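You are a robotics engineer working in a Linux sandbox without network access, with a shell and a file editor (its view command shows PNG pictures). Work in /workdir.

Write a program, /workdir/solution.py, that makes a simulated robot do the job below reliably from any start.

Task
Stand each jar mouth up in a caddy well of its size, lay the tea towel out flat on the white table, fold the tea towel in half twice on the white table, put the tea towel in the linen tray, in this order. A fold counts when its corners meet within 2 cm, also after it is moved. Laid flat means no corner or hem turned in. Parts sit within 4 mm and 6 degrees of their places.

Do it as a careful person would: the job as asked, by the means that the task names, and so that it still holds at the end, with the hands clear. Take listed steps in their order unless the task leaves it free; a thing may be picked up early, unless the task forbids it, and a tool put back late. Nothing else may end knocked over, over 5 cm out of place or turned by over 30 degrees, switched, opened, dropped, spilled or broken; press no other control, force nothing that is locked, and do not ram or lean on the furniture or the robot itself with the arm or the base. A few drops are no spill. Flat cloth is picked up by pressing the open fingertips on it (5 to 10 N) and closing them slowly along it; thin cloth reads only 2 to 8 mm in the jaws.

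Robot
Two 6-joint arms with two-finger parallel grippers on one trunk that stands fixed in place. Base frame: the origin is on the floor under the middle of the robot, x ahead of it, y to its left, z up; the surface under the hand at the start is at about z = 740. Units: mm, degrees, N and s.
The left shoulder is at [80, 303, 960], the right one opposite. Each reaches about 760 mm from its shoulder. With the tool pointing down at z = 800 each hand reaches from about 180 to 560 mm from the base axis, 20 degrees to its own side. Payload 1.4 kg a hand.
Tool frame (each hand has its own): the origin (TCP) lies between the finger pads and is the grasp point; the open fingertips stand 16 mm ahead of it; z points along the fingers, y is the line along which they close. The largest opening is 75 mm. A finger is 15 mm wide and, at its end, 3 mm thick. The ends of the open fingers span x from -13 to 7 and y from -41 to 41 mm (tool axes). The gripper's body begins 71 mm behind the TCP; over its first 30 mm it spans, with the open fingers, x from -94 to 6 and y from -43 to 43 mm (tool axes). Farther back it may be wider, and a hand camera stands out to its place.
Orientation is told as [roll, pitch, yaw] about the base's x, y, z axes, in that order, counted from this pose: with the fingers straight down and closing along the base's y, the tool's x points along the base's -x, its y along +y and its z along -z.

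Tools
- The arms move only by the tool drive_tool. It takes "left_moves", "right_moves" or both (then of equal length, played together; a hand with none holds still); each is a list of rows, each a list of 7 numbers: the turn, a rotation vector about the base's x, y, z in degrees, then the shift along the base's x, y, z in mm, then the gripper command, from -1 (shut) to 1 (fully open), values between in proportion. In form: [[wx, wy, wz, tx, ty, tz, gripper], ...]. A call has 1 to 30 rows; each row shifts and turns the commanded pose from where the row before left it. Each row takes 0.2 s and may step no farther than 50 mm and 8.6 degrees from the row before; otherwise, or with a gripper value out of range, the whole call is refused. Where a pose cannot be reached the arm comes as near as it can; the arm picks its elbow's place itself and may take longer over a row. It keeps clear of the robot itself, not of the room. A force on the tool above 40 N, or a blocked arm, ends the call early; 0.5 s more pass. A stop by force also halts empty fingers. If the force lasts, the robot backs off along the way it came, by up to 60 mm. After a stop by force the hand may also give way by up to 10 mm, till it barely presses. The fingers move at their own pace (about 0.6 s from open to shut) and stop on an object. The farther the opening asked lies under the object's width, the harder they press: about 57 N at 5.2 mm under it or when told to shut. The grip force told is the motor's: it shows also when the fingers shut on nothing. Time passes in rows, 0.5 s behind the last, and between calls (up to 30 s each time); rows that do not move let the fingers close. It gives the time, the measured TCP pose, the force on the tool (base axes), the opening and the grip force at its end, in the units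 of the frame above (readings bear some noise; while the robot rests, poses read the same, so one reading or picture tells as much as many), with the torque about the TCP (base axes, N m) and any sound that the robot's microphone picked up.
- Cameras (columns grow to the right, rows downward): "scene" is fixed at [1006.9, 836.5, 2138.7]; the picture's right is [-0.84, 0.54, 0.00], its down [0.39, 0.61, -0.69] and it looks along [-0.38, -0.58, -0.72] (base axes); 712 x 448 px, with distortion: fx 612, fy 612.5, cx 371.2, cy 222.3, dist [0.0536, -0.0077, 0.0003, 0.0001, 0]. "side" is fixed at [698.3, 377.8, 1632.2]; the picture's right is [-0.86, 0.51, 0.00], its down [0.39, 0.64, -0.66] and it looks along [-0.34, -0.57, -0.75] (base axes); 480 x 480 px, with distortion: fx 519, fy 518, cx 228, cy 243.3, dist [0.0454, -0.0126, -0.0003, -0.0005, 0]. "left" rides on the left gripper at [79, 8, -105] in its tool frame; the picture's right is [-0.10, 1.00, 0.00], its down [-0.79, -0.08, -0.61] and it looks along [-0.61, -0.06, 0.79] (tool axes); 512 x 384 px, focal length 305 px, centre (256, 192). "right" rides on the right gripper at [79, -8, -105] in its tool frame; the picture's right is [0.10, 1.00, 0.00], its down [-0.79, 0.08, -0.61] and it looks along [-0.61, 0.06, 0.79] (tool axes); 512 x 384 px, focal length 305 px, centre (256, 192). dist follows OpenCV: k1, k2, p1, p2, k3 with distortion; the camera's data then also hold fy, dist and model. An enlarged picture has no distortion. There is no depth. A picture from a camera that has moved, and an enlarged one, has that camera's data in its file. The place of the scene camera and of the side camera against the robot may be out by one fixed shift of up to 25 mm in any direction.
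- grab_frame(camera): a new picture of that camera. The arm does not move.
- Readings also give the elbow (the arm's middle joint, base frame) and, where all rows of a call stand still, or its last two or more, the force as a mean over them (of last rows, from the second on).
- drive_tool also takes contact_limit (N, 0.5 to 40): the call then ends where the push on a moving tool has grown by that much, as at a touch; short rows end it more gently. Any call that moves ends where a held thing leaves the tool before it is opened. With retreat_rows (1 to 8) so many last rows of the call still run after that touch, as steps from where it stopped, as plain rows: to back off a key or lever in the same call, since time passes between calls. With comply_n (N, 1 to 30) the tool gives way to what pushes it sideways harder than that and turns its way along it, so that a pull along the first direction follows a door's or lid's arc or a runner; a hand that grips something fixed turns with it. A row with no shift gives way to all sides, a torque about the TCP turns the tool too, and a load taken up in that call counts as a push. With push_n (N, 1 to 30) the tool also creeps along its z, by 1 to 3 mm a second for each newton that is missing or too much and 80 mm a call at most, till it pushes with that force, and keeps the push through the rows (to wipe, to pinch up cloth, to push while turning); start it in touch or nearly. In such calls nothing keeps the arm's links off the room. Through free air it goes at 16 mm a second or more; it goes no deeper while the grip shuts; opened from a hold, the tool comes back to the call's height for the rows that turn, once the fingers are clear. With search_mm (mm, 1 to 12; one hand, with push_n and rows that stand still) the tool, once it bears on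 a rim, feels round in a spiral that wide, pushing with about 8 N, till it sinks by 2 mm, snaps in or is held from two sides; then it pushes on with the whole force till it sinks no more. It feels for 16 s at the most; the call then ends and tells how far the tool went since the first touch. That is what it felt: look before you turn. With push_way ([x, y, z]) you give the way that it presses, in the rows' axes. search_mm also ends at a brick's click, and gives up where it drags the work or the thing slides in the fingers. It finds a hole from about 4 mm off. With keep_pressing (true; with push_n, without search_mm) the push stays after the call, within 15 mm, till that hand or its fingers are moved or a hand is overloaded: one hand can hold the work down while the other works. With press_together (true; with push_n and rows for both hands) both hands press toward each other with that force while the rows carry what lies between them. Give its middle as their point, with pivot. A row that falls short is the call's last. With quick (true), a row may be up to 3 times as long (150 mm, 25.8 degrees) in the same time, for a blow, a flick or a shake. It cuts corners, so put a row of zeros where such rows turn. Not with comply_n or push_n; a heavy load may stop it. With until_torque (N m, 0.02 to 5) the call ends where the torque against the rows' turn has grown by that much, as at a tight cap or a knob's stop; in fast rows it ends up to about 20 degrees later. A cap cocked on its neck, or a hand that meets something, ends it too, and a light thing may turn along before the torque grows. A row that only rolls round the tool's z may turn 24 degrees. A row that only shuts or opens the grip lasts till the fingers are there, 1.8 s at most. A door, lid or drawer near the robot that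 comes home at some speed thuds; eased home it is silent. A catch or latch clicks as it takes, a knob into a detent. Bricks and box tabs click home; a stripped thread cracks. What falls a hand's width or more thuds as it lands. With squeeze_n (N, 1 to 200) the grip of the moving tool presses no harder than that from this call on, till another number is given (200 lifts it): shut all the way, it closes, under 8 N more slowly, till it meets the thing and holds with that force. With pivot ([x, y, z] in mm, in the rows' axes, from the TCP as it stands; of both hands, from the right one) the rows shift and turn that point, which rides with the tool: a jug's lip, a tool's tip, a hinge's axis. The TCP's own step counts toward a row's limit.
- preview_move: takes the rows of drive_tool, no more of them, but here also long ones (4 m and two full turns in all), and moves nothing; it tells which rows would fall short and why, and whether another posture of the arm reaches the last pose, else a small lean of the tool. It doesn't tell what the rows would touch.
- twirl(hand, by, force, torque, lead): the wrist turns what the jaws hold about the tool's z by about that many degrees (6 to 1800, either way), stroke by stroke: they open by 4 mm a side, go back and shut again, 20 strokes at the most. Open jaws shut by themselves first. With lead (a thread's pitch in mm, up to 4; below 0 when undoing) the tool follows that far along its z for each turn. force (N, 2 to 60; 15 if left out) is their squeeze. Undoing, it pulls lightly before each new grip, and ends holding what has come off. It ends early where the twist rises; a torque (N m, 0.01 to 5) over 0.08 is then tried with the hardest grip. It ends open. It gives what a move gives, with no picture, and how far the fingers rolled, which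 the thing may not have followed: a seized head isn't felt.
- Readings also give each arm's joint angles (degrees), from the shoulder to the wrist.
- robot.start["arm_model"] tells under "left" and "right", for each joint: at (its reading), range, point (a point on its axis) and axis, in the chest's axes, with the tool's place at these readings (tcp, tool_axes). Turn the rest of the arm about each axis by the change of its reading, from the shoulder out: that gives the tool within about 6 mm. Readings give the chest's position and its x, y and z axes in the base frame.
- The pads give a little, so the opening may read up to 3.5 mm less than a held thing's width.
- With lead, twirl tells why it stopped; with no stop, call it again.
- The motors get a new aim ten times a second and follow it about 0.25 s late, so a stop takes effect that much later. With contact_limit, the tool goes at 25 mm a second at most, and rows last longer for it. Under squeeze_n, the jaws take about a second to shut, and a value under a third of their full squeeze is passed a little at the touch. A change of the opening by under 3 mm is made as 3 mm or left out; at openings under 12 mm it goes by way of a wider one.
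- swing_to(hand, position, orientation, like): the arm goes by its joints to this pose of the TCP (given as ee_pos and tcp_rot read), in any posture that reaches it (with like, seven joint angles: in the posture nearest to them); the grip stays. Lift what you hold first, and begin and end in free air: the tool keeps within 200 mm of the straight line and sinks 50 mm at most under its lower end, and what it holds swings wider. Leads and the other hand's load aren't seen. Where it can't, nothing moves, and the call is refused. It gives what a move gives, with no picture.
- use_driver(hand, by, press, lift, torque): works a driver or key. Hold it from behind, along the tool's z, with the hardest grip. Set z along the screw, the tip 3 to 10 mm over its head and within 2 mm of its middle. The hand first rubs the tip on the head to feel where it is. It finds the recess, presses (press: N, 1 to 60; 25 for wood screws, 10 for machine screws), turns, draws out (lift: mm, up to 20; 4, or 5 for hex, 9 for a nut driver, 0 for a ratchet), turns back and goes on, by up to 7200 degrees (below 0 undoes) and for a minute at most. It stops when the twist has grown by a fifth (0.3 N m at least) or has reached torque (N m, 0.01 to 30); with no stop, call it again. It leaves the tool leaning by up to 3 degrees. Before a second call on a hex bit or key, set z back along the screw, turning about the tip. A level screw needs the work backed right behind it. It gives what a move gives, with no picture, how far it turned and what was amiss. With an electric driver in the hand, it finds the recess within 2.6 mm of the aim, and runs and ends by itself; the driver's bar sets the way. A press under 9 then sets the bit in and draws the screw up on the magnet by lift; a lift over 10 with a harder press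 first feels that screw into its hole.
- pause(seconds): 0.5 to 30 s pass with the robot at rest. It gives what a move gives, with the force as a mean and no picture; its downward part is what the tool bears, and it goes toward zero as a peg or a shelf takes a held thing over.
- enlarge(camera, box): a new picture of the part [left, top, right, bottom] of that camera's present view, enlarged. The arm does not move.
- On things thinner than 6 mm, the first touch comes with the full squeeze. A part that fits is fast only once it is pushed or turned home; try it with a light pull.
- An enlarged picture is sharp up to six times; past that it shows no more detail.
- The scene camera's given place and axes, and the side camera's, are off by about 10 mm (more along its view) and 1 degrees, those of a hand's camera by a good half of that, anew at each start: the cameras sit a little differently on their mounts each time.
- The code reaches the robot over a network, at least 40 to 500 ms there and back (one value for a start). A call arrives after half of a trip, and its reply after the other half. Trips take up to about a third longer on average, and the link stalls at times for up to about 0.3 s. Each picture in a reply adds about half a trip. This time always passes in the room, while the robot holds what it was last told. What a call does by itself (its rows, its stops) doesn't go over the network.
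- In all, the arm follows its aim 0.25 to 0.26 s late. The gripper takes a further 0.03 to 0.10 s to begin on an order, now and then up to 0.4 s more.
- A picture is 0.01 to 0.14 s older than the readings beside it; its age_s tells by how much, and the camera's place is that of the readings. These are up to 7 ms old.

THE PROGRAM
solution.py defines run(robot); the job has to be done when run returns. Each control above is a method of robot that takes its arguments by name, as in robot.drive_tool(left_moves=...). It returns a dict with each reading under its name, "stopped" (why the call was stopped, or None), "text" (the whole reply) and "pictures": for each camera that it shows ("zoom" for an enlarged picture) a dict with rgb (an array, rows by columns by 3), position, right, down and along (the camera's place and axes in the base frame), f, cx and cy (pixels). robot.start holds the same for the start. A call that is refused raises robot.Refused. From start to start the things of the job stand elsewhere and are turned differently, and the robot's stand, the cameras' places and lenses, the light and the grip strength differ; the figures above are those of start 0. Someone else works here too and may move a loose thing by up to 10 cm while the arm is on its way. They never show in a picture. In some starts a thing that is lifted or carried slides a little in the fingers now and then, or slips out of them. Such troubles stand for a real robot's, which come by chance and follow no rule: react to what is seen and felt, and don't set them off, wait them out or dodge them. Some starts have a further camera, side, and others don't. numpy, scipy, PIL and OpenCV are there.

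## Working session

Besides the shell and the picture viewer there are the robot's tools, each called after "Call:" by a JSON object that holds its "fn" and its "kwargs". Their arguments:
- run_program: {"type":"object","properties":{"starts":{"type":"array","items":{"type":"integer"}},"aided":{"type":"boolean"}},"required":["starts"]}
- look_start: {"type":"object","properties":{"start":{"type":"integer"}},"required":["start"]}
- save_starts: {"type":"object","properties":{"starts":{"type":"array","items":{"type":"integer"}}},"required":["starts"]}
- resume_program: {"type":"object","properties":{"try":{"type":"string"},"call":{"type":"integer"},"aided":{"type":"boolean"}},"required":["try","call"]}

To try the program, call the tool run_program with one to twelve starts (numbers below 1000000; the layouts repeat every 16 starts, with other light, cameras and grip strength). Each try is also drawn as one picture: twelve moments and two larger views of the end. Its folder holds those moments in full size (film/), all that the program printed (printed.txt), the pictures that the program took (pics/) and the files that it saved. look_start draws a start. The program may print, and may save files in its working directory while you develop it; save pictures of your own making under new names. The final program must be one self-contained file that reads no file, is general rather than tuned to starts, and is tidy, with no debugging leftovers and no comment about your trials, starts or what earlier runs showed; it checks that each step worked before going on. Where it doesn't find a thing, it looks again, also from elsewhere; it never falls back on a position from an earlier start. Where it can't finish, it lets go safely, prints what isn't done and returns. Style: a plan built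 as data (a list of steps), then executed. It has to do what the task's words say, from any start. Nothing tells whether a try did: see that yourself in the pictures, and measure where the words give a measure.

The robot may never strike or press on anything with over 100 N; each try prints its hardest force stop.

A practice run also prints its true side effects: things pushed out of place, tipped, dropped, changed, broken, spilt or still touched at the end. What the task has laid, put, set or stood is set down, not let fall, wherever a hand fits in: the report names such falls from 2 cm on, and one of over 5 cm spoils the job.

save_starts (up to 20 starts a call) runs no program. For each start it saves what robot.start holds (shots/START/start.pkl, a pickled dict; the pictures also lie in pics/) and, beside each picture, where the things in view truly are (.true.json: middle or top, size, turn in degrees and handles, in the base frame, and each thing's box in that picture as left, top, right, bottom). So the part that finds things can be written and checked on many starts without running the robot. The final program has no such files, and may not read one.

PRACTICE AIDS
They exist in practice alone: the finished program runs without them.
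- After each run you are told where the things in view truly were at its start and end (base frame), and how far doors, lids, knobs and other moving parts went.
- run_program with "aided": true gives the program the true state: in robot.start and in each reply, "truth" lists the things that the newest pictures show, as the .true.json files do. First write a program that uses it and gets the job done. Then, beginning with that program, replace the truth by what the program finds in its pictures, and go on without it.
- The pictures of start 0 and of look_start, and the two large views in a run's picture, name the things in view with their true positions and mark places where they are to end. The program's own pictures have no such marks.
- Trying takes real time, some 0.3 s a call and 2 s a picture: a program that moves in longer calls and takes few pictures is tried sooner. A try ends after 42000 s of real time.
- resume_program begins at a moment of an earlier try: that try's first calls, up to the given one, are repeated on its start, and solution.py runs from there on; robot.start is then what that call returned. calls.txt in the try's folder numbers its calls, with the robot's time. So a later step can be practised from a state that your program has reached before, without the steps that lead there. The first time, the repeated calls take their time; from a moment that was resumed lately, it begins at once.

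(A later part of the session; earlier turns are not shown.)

```bash
cd /workdir; cat > dev/o.sh <<'E'
#!/bin/bash
# o.sh RUN "starts" [grep -v pattern] [width]
for n in $2; do echo "== $n"; grep -v "${3:-zzzz}" /workdir/runs/$1_start$n/out.txt | sed 's/np.float64//g; s/np.float32//g; s/array//g; s/  */ /g; s/ r[0-9]* c[0-9]*\]/]/' | cut -c1-${4:-170}; done
E
chmod +x dev/o.sh; dev/o.sh 007 "2 7 9 13 14" "sight_caddy\|fit_jar\|find_t\|^ \|Traceb" 260
```

```text
== 2
[49 112s] left [ 1.38 0.15 -0.05 0.53 1.47 -3.14] [ 5.8 4.18 -9.04] [ 0.39 -0.36 -0.13] rms 0.9668626518476051
[49 112s] right [ 0.66 -0.78 -0.23 -0.97 0.03 -2.69] [ 3.86 4.2 -7.24] [-0.03 0.35 -0.01] rms 0.9668626518476051
[49 112s] SAVED survey after call 49
[49 112s] jar small [280.9 153.45 740. ] [ 0.33 -2.77]
[49 112s] jar small [611.4 176.2 740. ] [ 0.16 -0.3 ]
[49 112s] jar large [370.4 167.95 740. ] [ 1.06 -0.96]
[49 112s] jar large [709.9 230.45 740. ] [ 0.68 -0.91]
[49 112s] PLAN small [611.4 176.2 740. ] 0 left [ 25. -12.65 6.53] 16.650934149601134
[64 149s] picked 40.3 54.0 [18.89 0.94 46.14] 25.37336342438179
[72 163s] well False foot-well [2.71 0.6 6.84] truth (([ 14.42, -12.59, 780. ]), 2) 39.8
[78 171s] well False foot-well [0.2 0.08 4.43] truth (([ 11.42, -12.59, 777. ]), 1) 39.8
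[80 174s] lowered [-1.18 -0.1 0.38] truth (([ 9.42, -13.59, 774. ]), 2) [-1.8 -0.1 7.9]
[81 192s] ['time: 191.6', "left joints allow a turn about the tool's z of: [120.0, -120.0]", 'the left tool went since the first touch: [-0.3, 0.3, -0.7]']
[82 192s] searched [1.51 0.32 0.44] truth (([ 11.42, -12.59, 774. ]), 4) [ 2.5 -0.7 5.5]
sol.Trouble: stuck

[82 192s] END maxrss 187
== 7
[48 93s] left [ 1.29 -0.67 0.59 1.02 -0.55 -0.3 ] [ 0.33 -5.57 -3.41] [-0.24 -0.27 0.01] rms 0.9720193078947292
[48 93s] right [ 1.55 -0.4 -0.01 -2.3 1.02 0.53] [ 0.3 -0.36 -0.42] [0.43 0.07 0.11] rms 0.9720193078947292
[48 93s] SAVED survey after call 48
[48 93s] jar large [332.6 56.6 740. ] [-0.13 -1.77]
[48 93s] jar small [261.1 154.1 740. ] [ 0.45 -2.07]
[48 93s] jar small [434.85 239.35 740. ] [-0.25 -1.29]
[48 93s] jar large [551.6 131.6 740. ] [ 0.07 -0.61]
[48 93s] PLAN large [332.6 56.6 740. ] 3 left [ 20. -41.76 18.67] 17.0
[60 121s] picked 54.0 52.1 [20.82 0.6 58.41] 19.657129546639304
[68 134s] well [-1.71 -0.61 -0.89] foot-well [2.09 1.22 5.72] truth (([ -7.65, -1.84, 781. ]), 1) 54.0
[72 138s] well [-4.06 -2.3 0.52] foot-well [2.47 1.66 3.45] truth (([ -9.65, -1.84, 780. ]), 1) 54.0
[74 140s] lowered [ 1.66 1.86 -4.99] truth (([-12.65, -2.84, 773. ]), 4) [ 1. -1. 6.4]
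[76 143s] seated [ 25.9 10.72 -14.64] truth (([ 1.35, 1.16, 765. ]), 21) [0.8 1.1 9.8]
[80 147s] released truth (([ 12.35, 6.16, 749. ]), 61)
[80 147s] PLAN small [261.1 154.1 740. ] 0 left [-20. -35.96 45.59] 13.583616721085892
[95 165s] picked 40.3 51.8 [-18.68 0.98 44.78] -20.16456946489743
[102 178s] well [-1.26 0.07 0.75] foot-well [1.08 0.48 3.69] truth (([ 0.99, 1.21, 779. ]), 1) 40.0
[106 181s] well [-0.99 -0.22 0.25] foot-well [-0.47 -0.17 5.62] truth (([ -1.01, 0.21, 780. ]), 1) 40.0
[108 184s] lowered [-1.68 -0.87 -6.32] truth (([ -1.01, 0.21, 769. ]), 1) [-0.3 1.4 5.5]
[110 186s] seated [-2.38 -1.13 -9.26] truth (([ -1.01, 0.21, 769. ]), 2) [ 4.1 5.3 24.9]
[114 192s] released truth (([ -1.01, 0.21, 750. ]), 0)
[114 192s] PLAN small [434.85 239.35 740. ] 1 left [ 5. -9.19 47.95] 15.328945973080222
[123 202s] picked 40.0 51.2 [ 3.92 1.86 48.13] 4.913582465504024
[131 214s] well [-0.81 -0.55 0.73] foot-well [3.32 0.61 5.06] truth (([ 4.5 , 0.98, 779. ]), 1) 40.0
[137 220s] well [-0.74 -0.92 0.8 ] foot-well [-3.18 -1.99 4.64] truth (([ -1.5 , -1.02, 778. ]), 1) 40.0
[139 222s] lowered [-7.44 -3.52 -0.55] truth (([ -4.5 , -2.02, 774. ]), 1) [-1.8 -0.3 15.4]
[140 239s] ['time: 239.3', "left joints allow a turn about the tool's z of: [160.0, -90.0]", 'the left tool went since the first touch: [-0.3, -3.2, 0.3]']
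[141 239s] searched [-6.96 -6.76 0.41] truth (([ -5.5 , -5.02, 774. ]), 1) [1.7 2.1 6.6]
sol.Trouble: stuck

[141 239s] END maxrss 188
== 9
[80 141s] left [-1.8 -0.5 0.07 -1.39 -1.85 -1.13] [-5.22 -3.48 0.59] [ 0.48 -0.22 -0.08] rms 0.801466368771942
[80 141s] right [-1. -0.63 0.51 1.22 0.25 -2.52] [ 1.43 -4. -1.74] [-0.14 0.12 -0.01] rms 0.801466368771942
[80 141s] SAVED survey after call 80
[80 141s] jar small [348.29 138.69 740. ] [-0.72 -1.76]
[80 141s] jar large [498.79 208.94 740. ] [-0.57 -0.65]
[80 141s] jar small [642.54 244.69 740. ] [ 0.47 -1.19]
[80 141s] jar large [304.04 224.94 740. ] [0.44 0.61]
[80 141s] PLAN large [304.04 224.94 740. ] 3 left [ 20. -57.1 7.99] 16.02522425668253
[93 168s] picked 53.6 52.9 [24.23 -1.15 57.8 ] 20.245985310220796
[100 180s] well [ 3.5 0.4 -5.17] foot-well [-3.3 0.11 10.1 ] truth (([ -6.47, -0.46, 779. ]), 0) 53.6
[106 185s] well [ 0.19 0.63 -2.48] foot-well [ 2.49 -1.63 1.61] truth (([ -3.47, -1.46, 774. ]), 1) 53.6
[108 188s] lowered [ 9.34 0.04 -1.23] truth (([ 0.53, -0.46, 772. ]), 5) [ 1.3 -1.6 7.6]
[109 204s] ['time: 204.4', "left joints allow a turn about the tool's z of: [120.0, -120.0]", 'the left tool went since the first touch: [1.2, 3.0, -1.0]']
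[110 204s] searched [12.08 1.42 -2.38] truth (([ 1.53, 2.54, 771. ]), 8) [-2.5 -1.5 5.8]
sol.Trouble: stuck

[110 204s] END maxrss 185
== 13
[52 92s] left [-3.91 0.53 -1.86 -2.6 -2.57 0.6 ] [-3.91 0.53 6.7 ] [ 0.04 -0.19 -0.08] rms 0.9781455424124158
[52 92s] right [-2.68 0.24 -0.18 5.17 1.46 0.47] [-1.6 3.67 -7.28] [ 0.01 -0.03 -0.38] rms 0.9781455424124158
[52 92s] SAVED survey after call 52
[52 92s] jar small [ 531.22 -210.03 740. ] [-0.97 -1.43]
[52 92s] jar large [422.47 -51.03 740. ] [ 0.17 -0.95]
[52 92s] jar small [ 395.97 -191.03 740. ] [-1.29 -3.29]
[52 92s] jar large [ 255.72 -252.78 740. ] [-1.26 -4.06]
[52 92s] PLAN small [ 531.22 -210.03 740. ] 0 right [30. 18.81 64.4 ] 15.678011823479089
[66 121s] picked 41.0 56.1 [19.94 1.12 45.6 ] 30.71916753005135
[74 133s] well [-5.43 4.68 -1.75] foot-well [ 5.92 -4.95 7.58] truth (([ 5.09, -4.11, 778. ]), 1) 41.0
[80 139s] well [-5.75 4.71 -0.25] foot-well [ 0.01 -0.14 6.45] truth (([ 0.09, 0.89, 782. ]), 1) 41.0
[82 141s] lowered [-2.71 -2.34 -1.82] truth (([ -2.91, -3.11, 774. ]), 1) [ 2.5 -0.5 7.3]
sol.Trouble: a move fell short: stopped in row 5 (right hand): it sank and bears again, or is held from two sides; the commanded pose is now the measured one

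[84 148s] END maxrss 185
== 14
[48 96s] left [ 0.42 0.25 -0.43 2.56 -1.24 -1.23] [ 2.9 0.98 -9.15] [ 0.21 0.38 -0.09] rms 1.1657180890011833
[48 96s] right [-0.27 -0.51 0.42 2.35 -0.6 1.03] [ 2.66 0.29 -12.9 ] [ 0.14 -0.04 0.22] rms 1.1657180890011833
[48 96s] SAVED survey after call 48
[48 96s] jar large [305.02 101.67 740. ] [ 0.2 -0.91]
[48 96s] jar small [308.77 220.42 740. ] [-0.66 -0.17]
[48 96s] jar small [402.77 207.67 740. ] [ 0.3 -0.23]
[48 96s] jar large [631.02 234.92 740. ] [-0.36 0.25]
[48 96s] PLAN large [305.02 101.67 740. ] 3 left [ 20. -62.99 7.59] 16.64908073240571
[60 125s] picked 54.1 54.7 [18.7 1.36 59.02] 19.42964750529231
[69 141s] well [-0.17 3.28 -1.27] foot-well [ 0.98 -2.94 6.64] truth (([ -6.62, -5.2 , 782. ]), 2) 54.1
[75 147s] well [-2.07 2.8 -5.79] foot-well [-1.4 -1.27 6.51] truth (([-10.62, -4.2 , 778. ]), 1) 54.1
[77 150s] lowered [ 0.17 -0.82 -0.29] truth (([ -9.62, -3.2 , 774. ]), 1) [ 2.2 -2.4 9.6]
[78 167s] ['time: 167.4', "left joints allow a turn about the tool's z of: [120.0, -120.0]", 'the left tool went since the first touch: [-1.9, -0.5, 0.9]']
[79 167s] searched [ 1.13 -0.7 1.77] truth (([-10.62, -4.2 , 774. ]), 1) [ 4.5 -0.5 5.8]
sol.Trouble: stuck

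[79 167s] END maxrss 185
```

```bash
cd /workdir && wc -l src/* && ls dev runs | head -120
```

```text
   85 src/00_head.py
  184 src/10_arm.py
  135 src/20_rig.py
  137 src/30_view.py
  243 src/35_calib.py
  133 src/40_find.py
  103 src/42_jars_see.py
   61 src/45_room.py
  123 src/50_station.py
  131 src/55_survey.py
  117 src/60_jar_plan.py
  104 src/62_jar_move.py
 1556 total
dev:
__pycache__
fake.py
harness.py
kin.py
lg.py
mont.py
o.sh
pnp.pkl
sol.py
t1.py
t10.py
t11.py
t12.py
t13.py
t14.py
t15.py
t2.py
t3.py
t3b.py
t4.py
t5.py
t6.py
t7.py
t8.py
t9.py
truth.py
vis0.py
x_calib.py
x_jars.py
xbot.py

runs:
002_start2
003_start10
003_start2
003_start5
003_start8
004_start10
004_start2
004_start8
005_start10
005_start2
005_start8
006_start0
006_start1
006_start10
006_start11
006_start13
006_start15
006_start2
006_start3
006_start4
006_start5
006_start6
006_start8
007_start12
007_start13
007_start14
007_start2
007_start7
007_start9
```

```bash
cd /workdir && cat src/00_head.py src/10_arm.py src/20_rig.py
```

```text
"""Stands the jars in their caddy, then spreads the tea towel, folds it twice and puts it in the tray.

Lengths are in mm and angles in radians, unless a name says degrees. A pose is a pair of a
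position and a rotation matrix, in the robot's base frame.
"""
import itertools
from dataclasses import dataclass
from functools import cache

import cv2
import numpy as np
from scipy.linalg import block_diag
from scipy.optimize import least_squares
from scipy.spatial.transform import Rotation

cv2.setNumThreads(1)

TABLE_Z = 740.0
UP = np.array([0.0, 0.0, 1.0])
DEG = np.pi / 180


class Trouble(Exception):
    """A step did not work out; the message says how."""


# ---------------------------------------------------------------------------------------- geometry

def norm(v):
    return np.linalg.norm(v, axis=-1)


def unit(v):
    v = np.asarray(v, float)
    return v / np.maximum(norm(v), 1e-9)[..., None]


def at_height(point, z):
    """The point or points with the same x and y, at height z."""
    xy = np.asarray(point, float)[..., :2]
    return np.concatenate([xy, np.broadcast_to(z, xy.shape[:-1])[..., None]], axis=-1)


def heading(angle):
    return np.stack([np.cos(angle), np.sin(angle), np.zeros_like(angle, dtype=float)], axis=-1)


def bearing(v):
    return np.arctan2(v[..., 1], v[..., 0])


def wrap(angle, period=2 * np.pi):
    return (angle + period / 2) % period - period / 2


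def turn_about(axis, angle):
    """Rotation matrices about the x (0), y (1) or z (2) axis."""
    angle = np.asarray(angle, float)
    i, j = (axis + 1) % 3, (axis + 2) % 3
    out = np.zeros(angle.shape + (3, 3))
    out[..., axis, axis] = 1
    out[..., i, i] = out[..., j, j] = np.cos(angle)
    out[..., j, i] = np.sin(angle)
    out[..., i, j] = -out[..., j, i]
    return out


def from_rotvec(v):
    return Rotation.from_rotvec(v).as_matrix()


def to_rotvec(matrix):
    return Rotation.from_matrix(matrix).as_rotvec()


def attitude(yaw, lean, roll=0.0):
    """Tool axes with the fingers leaning from straight down toward the heading `yaw`."""
    return turn_about(2, yaw) @ turn_about(1, np.pi - np.asarray(lean)) @ turn_about(2, roll)


def outside_prism(beside, above):
    """Distance from an upright prism, given the distances beside and above it."""
    return np.hypot(np.maximum(beside, 0), np.maximum(above, 0)) + np.minimum(np.maximum(beside, above), 0)


# --------------------------------------------------------------------------------------------- arm

SHOULDER_OUT, UPPER_ARM, FOREARM, WRIST_LINK = 20.0, 264.0, 252.25, 74.0
FOREARM_BEND = 13.76 * DEG
WRIST_TO_TCP = np.array([44.0, 0.0, 166.4])
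JOINT_LOW = np.array([-146, -86, 18, -87, -87, -117]) * DEG
JOINT_HIGH = np.array([146, 116, 172, 87, 87, 117]) * DEG
JOINT_RESERVE = np.array([6, 5, 12, 3, 5, 3]) * DEG
LEAST_WRIST_OUT = 80.0
STIFFNESS = np.array([80.0, 80.0, 80.0, 10.0, 10.0, 10.0])  # N m per radian of lag
FRICTION_LAG = np.array([0.35, 0.75, 0.5, 0.8, 0.8, 0.85]) * DEG
FRICTION_PER_LOAD = np.array([0, 0.05, 0.08, 0, 0, 0]) * DEG
GEAR_PLAY = np.array([0.19, 0.04, 0.05, 0.08, 0.06, 0.05]) * DEG
SAG_PER_LOAD = np.array([0, 0.05, 0.05, 0.45, 0.45, 0]) * DEG
FULL_OPENING = 75.0
FINGERTIP = np.array([0.0, 0.0, 16.0])
CAMERA_MOUNT = {
    "left": (np.array([79.3, 7.9, -104.7]), from_rotvec(np.array([-28.45, -31.37, 91.73]) * DEG)),
    "right": (np.array([79.3, -7.9, -104.7]), from_rotvec(np.array([-30.55, -27.72, 81.1]) * DEG)),
}

# Balls (x, y, z, radius; tool axes) that cover the hand. A finger's y counts from its pad.
FINGER_BALLS = np.array([
    [-1, 1.5, 13, 3], [4, 2, 6, 3], [-11, 2, 5, 3], [2, 4, -12, 5], [-20, 4, -13, 5],
    [-1, 8, -34, 8], [-36, 8, -33, 8], [-6, 12, -58, 13], [-42, 12, -57, 13], [-80, 12, -61, 13]])
HAND_BALLS = np.array([
    [-20, -22, -85, 28], [-20, 22, -85, 28], [-68, -22, -85, 28], [-68, 22, -85, 28],
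    [-50, 0, -122, 42], [-44, 0, -166, 36], [-44, 0, -205, 38],
    [88, 0, -117, 27], [52, 0, -126, 12], [18, 0, -136, 12]])
FINGER_COUNT = 2 * len(FINGER_BALLS)
HAND_COUNT = FINGER_COUNT + len(HAND_BALLS)

TRUNK_MIDDLE, TRUNK_HALF = np.array([57.0, 0.0]), np.array([123.0, 463.0])
TRUNK_BOTTOM, TRUNK_TOP = 838.0, 892.0
MAST_PLACE, MAST_RADIUS = np.array([-40.0, 0.0]), 35.0


class Arm:
    """Kinematics of one arm, with what has been learnt of its joints and its camera.

    Joint angles are the true ones unless a name says `read`. The motors' readings differ from
    them by fixed offsets, by sag under gravity and by gear play.
    """

    def __init__(self, name, reading):
        self.name = name
        self.side = 1 if name == "left" else -1
        self.base = np.array([60.0, 300.0 * self.side, 960.0])
        self.offset = np.zeros(6)
        self.mount_error = np.zeros(6)
        self.sense = np.zeros(6)
        self.friction = np.ones(6)
        self.take(reading)
        self.aim = self.read.copy()
        self.opening = self.width

    def take(self, reading):
        position = np.array(reading[self.name + "_ee_pos"], float)
        turn = Rotation.from_euler("xyz", reading[self.name + "_tcp_rot"], degrees=True)
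        self.read = self.inverse(position, turn.as_matrix() @ attitude(0, 0))
        self.angles = list(reading[self.name + "_joint angles"])
        self.width = reading[self.name + "_width"]
        self.grip_force = reading[self.name + "_grip_force"]
        self.force = np.array(reading[self.name + "_ft_force"], float)

    @property
    def joints(self):
        return self.to_true(self.read, self.sense)

    @property
    def pose(self):
        return self.forward(self.joints)

    @property
    def tip(self):
        position, axes = self.pose
        return position + axes @ FINGERTIP

    def to_true(self, read, sense):
        return read + self.offset + SAG_PER_LOAD * self.gravity_load(read) - GEAR_PLAY * sense

    def to_read(self, joints, sense):
        return joints - self.offset - SAG_PER_LOAD * self.gravity_load(joints) + GEAR_PLAY * sense

    def dead_band(self, joints):
        """How far each joint trails its command while it moves."""
        return self.friction * (FRICTION_LAG + FRICTION_PER_LOAD * abs(self.gravity_load(joints)))

    def chain(self, q):
        """A point on each joint's axis, those axes, and the tool's pose."""
        q = np.moveaxis(np.asarray(q, float), -1, 0)
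        swivel = turn_about(2, q[0])
        out, across = swivel[..., 0], swivel[..., 1]

        def link(length, pitch):
            return length * (np.sin(pitch)[..., None] * out + np.cos(pitch)[..., None] * UP)

        shoulder = self.base + SHOULDER_OUT * out
        elbow = shoulder + link(UPPER_ARM, q[1])
        wrist = elbow + link(FOREARM, q[1] + q[2] - FOREARM_BEND)
        pitched = swivel @ turn_about(1, q[1] + q[2] + q[3])
        hub = wrist + WRIST_LINK * pitched[..., 2]
        tool = pitched @ turn_about(0, q[4]) @ turn_about(2, q[5])
        points = np.stack([self.base + 0 * out, shoulder, elbow, wrist, hub, hub], axis=-2)
        axes = np.stack([swivel[..., 2], across, across, across, pitched[..., 0], tool[..., 2]], -2)
        return points, axes, hub + tool @ WRIST_TO_TCP, tool

    def forward(self, q):
        return self.chain(q)[2:]

    def inverse(self, position, tool):
        """Joint angles for tool poses; the elbow comes out straight where they are too far."""
        hub = position - tool @ WRIST_TO_TCP - self.base
        swivel = bearing(hub)
        local = turn_about(2, -swivel) @ tool
        pitch = np.arctan2(local[..., 0, 2], local[..., 2, 2]) % (2 * np.pi)
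        out = norm(hub[..., :2]) - SHOULDER_OUT - WRIST_LINK * np.sin(pitch)
        up = hub[..., 2] - WRIST_LINK * np.cos(pitch)
        cosine = (out ** 2 + up ** 2 - UPPER_ARM ** 2 - FOREARM ** 2) / (2 * UPPER_ARM * FOREARM)
        bend = np.arccos(np.clip(cosine, -1, 1))
        shoulder = np.arctan2(out, up) - np.arctan2(
            FOREARM * np.sin(bend), UPPER_ARM + FOREARM * np.cos(bend))
        elbow = bend + FOREARM_BEND
        return np.stack([swivel, shoulder, elbow, pitch - shoulder - elbow,
                         np.arcsin(np.clip(-local[..., 1, 2], -1, 1)),
                         np.arctan2(local[..., 1, 0], local[..., 1, 1])], axis=-1)

    def reach_tip(self, tip, tool):
        """Joint angles that bring the point between the fingertips to `tip`."""
        return self.inverse(tip - tool @ FINGERTIP, tool)

    def slack(self, q):
        """The least angle that any joint has left of its working range; below 0 out of reach."""
        read = q - self.offset
        pitches = np.cumsum(read[..., 1:4], axis=-1) - [0, FOREARM_BEND, 0]
        wrist_out = SHOULDER_OUT + np.sin(pitches) @ [UPPER_ARM, FOREARM, WRIST_LINK]
        ranges = np.minimum(read - JOINT_LOW, JOINT_HIGH - read) - JOINT_RESERVE
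        return np.minimum(ranges.min(axis=-1), (wrist_out - LEAST_WRIST_OUT) / UPPER_ARM)

    def jacobian(self, q, point):
        """How a point that rides on the tool shifts, and how the tool turns, with each joint."""
        points, axes, _, _ = self.chain(q)
        return np.vstack([np.cross(axes, point - points).T, axes.T])

    def gravity_load(self, q):
        """The torque of the arm's own weight on each joint, in N m."""
        points, axes, _, tool = self.chain(q)
        middles = (points[..., 1:4, :] + points[..., 2:5, :]) / 2
        links = [(middles[..., 0, :], 1.5, 2), (middles[..., 1, :], 1.0, 3),
                 (middles[..., 2, :], 0.8, 4), (points[..., 4, :] + 70 * tool[..., 2], 0.8, 6)]
        load = np.zeros(np.shape(q))
        for middle, mass, carriers in links:
            moment = np.cross(middle[..., None, :] - points, -9.81e-3 * mass * UP)
            load[..., :carriers] += (moment * axes).sum(axis=-1)[..., :carriers]
        return load

    def camera_in_tool(self):
        place, axes = CAMERA_MOUNT[self.name]
        return place + self.mount_error[:3], from_rotvec(self.mount_error[3:]) @ axes

    def camera(self, q):
        position, tool = self.forward(q)
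        place, axes = self.camera_in_tool()
        return position + tool @ place, tool @ axes

    def balls(self, q, opening):
        """Centres and radii of balls that cover the fingers, the hand and the arm, in this order."""
        points, axes, position, tool = self.chain(q)
        finger = FINGER_BALLS + [0, opening / 2, 0, 0]
        hand = np.vstack([finger, finger * [1, -1, 1, 1], HAND_BALLS])
        shoulder, elbow, wrist, hub = np.moveaxis(points[..., 1:5, :], -2, 0)
        crest = elbow + 55 * unit(np.cross(wrist - elbow, axes[..., 2, :]))
        limb = [hub - 65 * axes[..., 4, :]]
        limb += [wrist + t * (crest - wrist) for t in np.linspace(0, 1, 6)]
        limb += [elbow + t * (shoulder - elbow) for t in np.linspace(0, 0.6, 4)]
        centres = position[..., None, :] + hand[:, :3] @ np.swapaxes(tool, -1, -2)
        return (np.concatenate([centres, np.stack(limb, axis=-2)], axis=-2),
                np.concatenate([hand[:, 3], np.full(len(limb), 46.0)]))

    def own_gap(self, centres, radii):
        """Distance from the hand to the arm's own shoulder."""
        return (norm(centres - self.base) - radii)[..., :HAND_COUNT].min(axis=-1) - 80


# ------------------------------------------------------------------------------------------ motion

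ROW_SHIFT, ROW_TURN, ROWS_PER_CALL = 48.0, 8.3 * DEG, 30


def row_lengths(arm, joints):
    """The length of each step of a joint path, in rows at full speed."""
    position, tool = arm.forward(joints)
    turn = norm(to_rotvec(tool[1:] @ np.swapaxes(tool[:-1], 1, 2)))
    swing = abs(np.diff(joints, axis=0)).max(axis=1) / 1.3
    return np.maximum(norm(np.diff(position, axis=0)) / ROW_SHIFT, np.maximum(turn, swing) / ROW_TURN)


def resample(values, stations, wanted):
    return np.stack([np.interp(wanted, stations, column) for column in np.transpose(values)], axis=1)


class Rig:
    """Moves the two arms along joint paths, making up for the friction of their soft joints."""

    def __init__(self, robot):
        self.robot = robot
        self.arms = [Arm(name, robot.start) for name in ("left", "right")]

    def other(self, arm):
        return self.arms[arm is self.arms[0]]

    def call(self, control, **arguments):
        try:
            reply = getattr(self.robot, control)(**arguments)
        except self.robot.Refused as refusal:
            raise Trouble(f"{control} was refused: {refusal}") from refusal
        if "left_ee_pos" in reply:
            for arm in self.arms:
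                arm.take(reply)
        return reply

    def send(self, aims, **options):
        """Commands, for each arm, a series of joint aims (as read), one row each."""
        series = {arm: np.vstack([arm.aim, np.clip(a, JOINT_LOW, JOINT_HIGH)])
                  for arm, a in aims.items()}
        while True:
            lengths = np.max([row_lengths(arm, s) for arm, s in series.items()], axis=0)
            if lengths.max() <= 1:
                break
            steps = np.hstack([0] + [i + np.arange(1, n + 1) / n for i, n in enumerate(lengths // 1 + 1)])
            series = {arm: resample(s, np.arange(len(s)), steps) for arm, s in series.items()}
        for first in range(0, len(lengths), ROWS_PER_CALL):
            parts = {arm: s[first:first + ROWS_PER_CALL + 1] for arm, s in series.items()}
            moves = {arm.name + "_moves": self.rows(arm, part) for arm, part in parts.items()}
            reply = self.call("drive_tool", **moves, **options)
            for arm, part in parts.items():
                arm.aim = part[-1]
            fault = reply["stopped"] or next((key for key in reply if "out of reach" in key), None)
            if fault:
                for arm in parts:
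                    self.resync(arm)
                raise Trouble(f"a move fell short: {fault}")
        return reply

    @staticmethod
    def rows(arm, aims):
        position, tool = arm.forward(aims)
        turns = to_rotvec(tool[1:] @ np.swapaxes(tool[:-1], 1, 2)) / DEG
        grip = np.clip(2 * arm.opening / FULL_OPENING - 1, -1, 1)
        return np.column_stack([turns, np.diff(position, axis=0), np.full(len(turns), grip)]).tolist()

    def follow(self, paths, speed=1.0, press=0.0, rest=1):
        """Runs equally long joint paths together; `press` is a downward force at their end."""
        paths = {arm: np.vstack([arm.joints, path]) for arm, path in paths.items()}
        lengths = np.max([row_lengths(arm, path) for arm, path in paths.items()], axis=0)
        stations = np.concatenate([[0], np.cumsum(lengths + 1e-6)])
        pace = np.concatenate([[0.6], np.ones(int(stations[-1] / (0.92 * speed))), [0.55, 0.2]])
        wanted = stations[-1] * np.cumsum(pace) / pace.sum()
        aims, steady = {}, {}
        for arm, path in paths.items():
            joints = resample(path, stations, wanted)
            senses = self.senses(path[0], joints, arm.sense)
            aim = arm.to_read(joints, senses) + senses * arm.dead_band(joints)
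            torque = arm.jacobian(joints[-1], arm.forward(joints[-1])[0])[2] * -press / 1000
            aims[arm] = np.vstack([aim] + [aim[-1] + torque / STIFFNESS] * rest)
            arm.sense = senses[-1]
            steady[arm] = (joints[-1] - joints[max(len(joints) - 6, 0)]) * arm.sense > 3 * DEG
        self.send(aims)
        if not press:
            for arm, moved in steady.items():
                ratio = (arm.aim - arm.read) * arm.sense / arm.dead_band(arm.read)
                arm.friction[moved] *= np.clip(ratio[moved], 0.6, 1.6) ** 0.2

    @staticmethod
    def senses(start, joints, sense):
        """The direction in which each joint is travelling at each point of a path."""
        farthest, senses = start, []
        for q in joints:
            sense = np.where(abs(q - farthest) > 0.08 * DEG, np.sign(q - farthest), sense)
            farthest = np.where((q - farthest) * sense > 0, q, farthest)
            senses.append(sense)
        return np.array(senses)

    def settle(self, goals, within=1.0, point=FINGERTIP, tries=4):
        """Nudges sticking joints till a point on each tool is that near to where it should be."""
        for _ in range(tries):
            aims = {}
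            for arm, goal in goals.items():
                (position, tool), (wanted, axes) = arm.pose, arm.forward(goal)
                error = goal - arm.joints
                near = norm(position + tool @ point - wanted - axes @ point) < within
                if near and abs(error).max() < within * 0.8 * DEG:
                    continue
                moving = abs(error) > 0.07 * DEG
                sense = np.where(moving, np.sign(error), arm.sense)
                reversal = (sense - arm.sense) * (0.85 * arm.dead_band(goal) + GEAR_PLAY)
                aims[arm] = [arm.aim + moving * error + reversal] * 2
                arm.sense = sense
            if not aims:
                return
            self.send(aims)

    def set_jaws(self, openings, **options):
        for arm, opening in openings.items():
            arm.opening = opening
        self.send({arm: [arm.aim] * 2 for arm in openings}, **options)

    def resync(self, arm):
        """Makes the command known again after a call that has shifted it by itself."""
        position, tool = arm.forward(arm.read)
        angles = Rotation.from_matrix(tool @ attitude(0, 0).T).as_euler("xyz", degrees=True)
        arm.aim, arm.sense = arm.read.copy(), np.zeros(6)
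        self.call("swing_to", hand=arm.name, position=position.tolist(), orientation=angles.tolist(),
                  like=arm.angles)

    def wait(self, seconds):
        self.call("pause", seconds=seconds)
```

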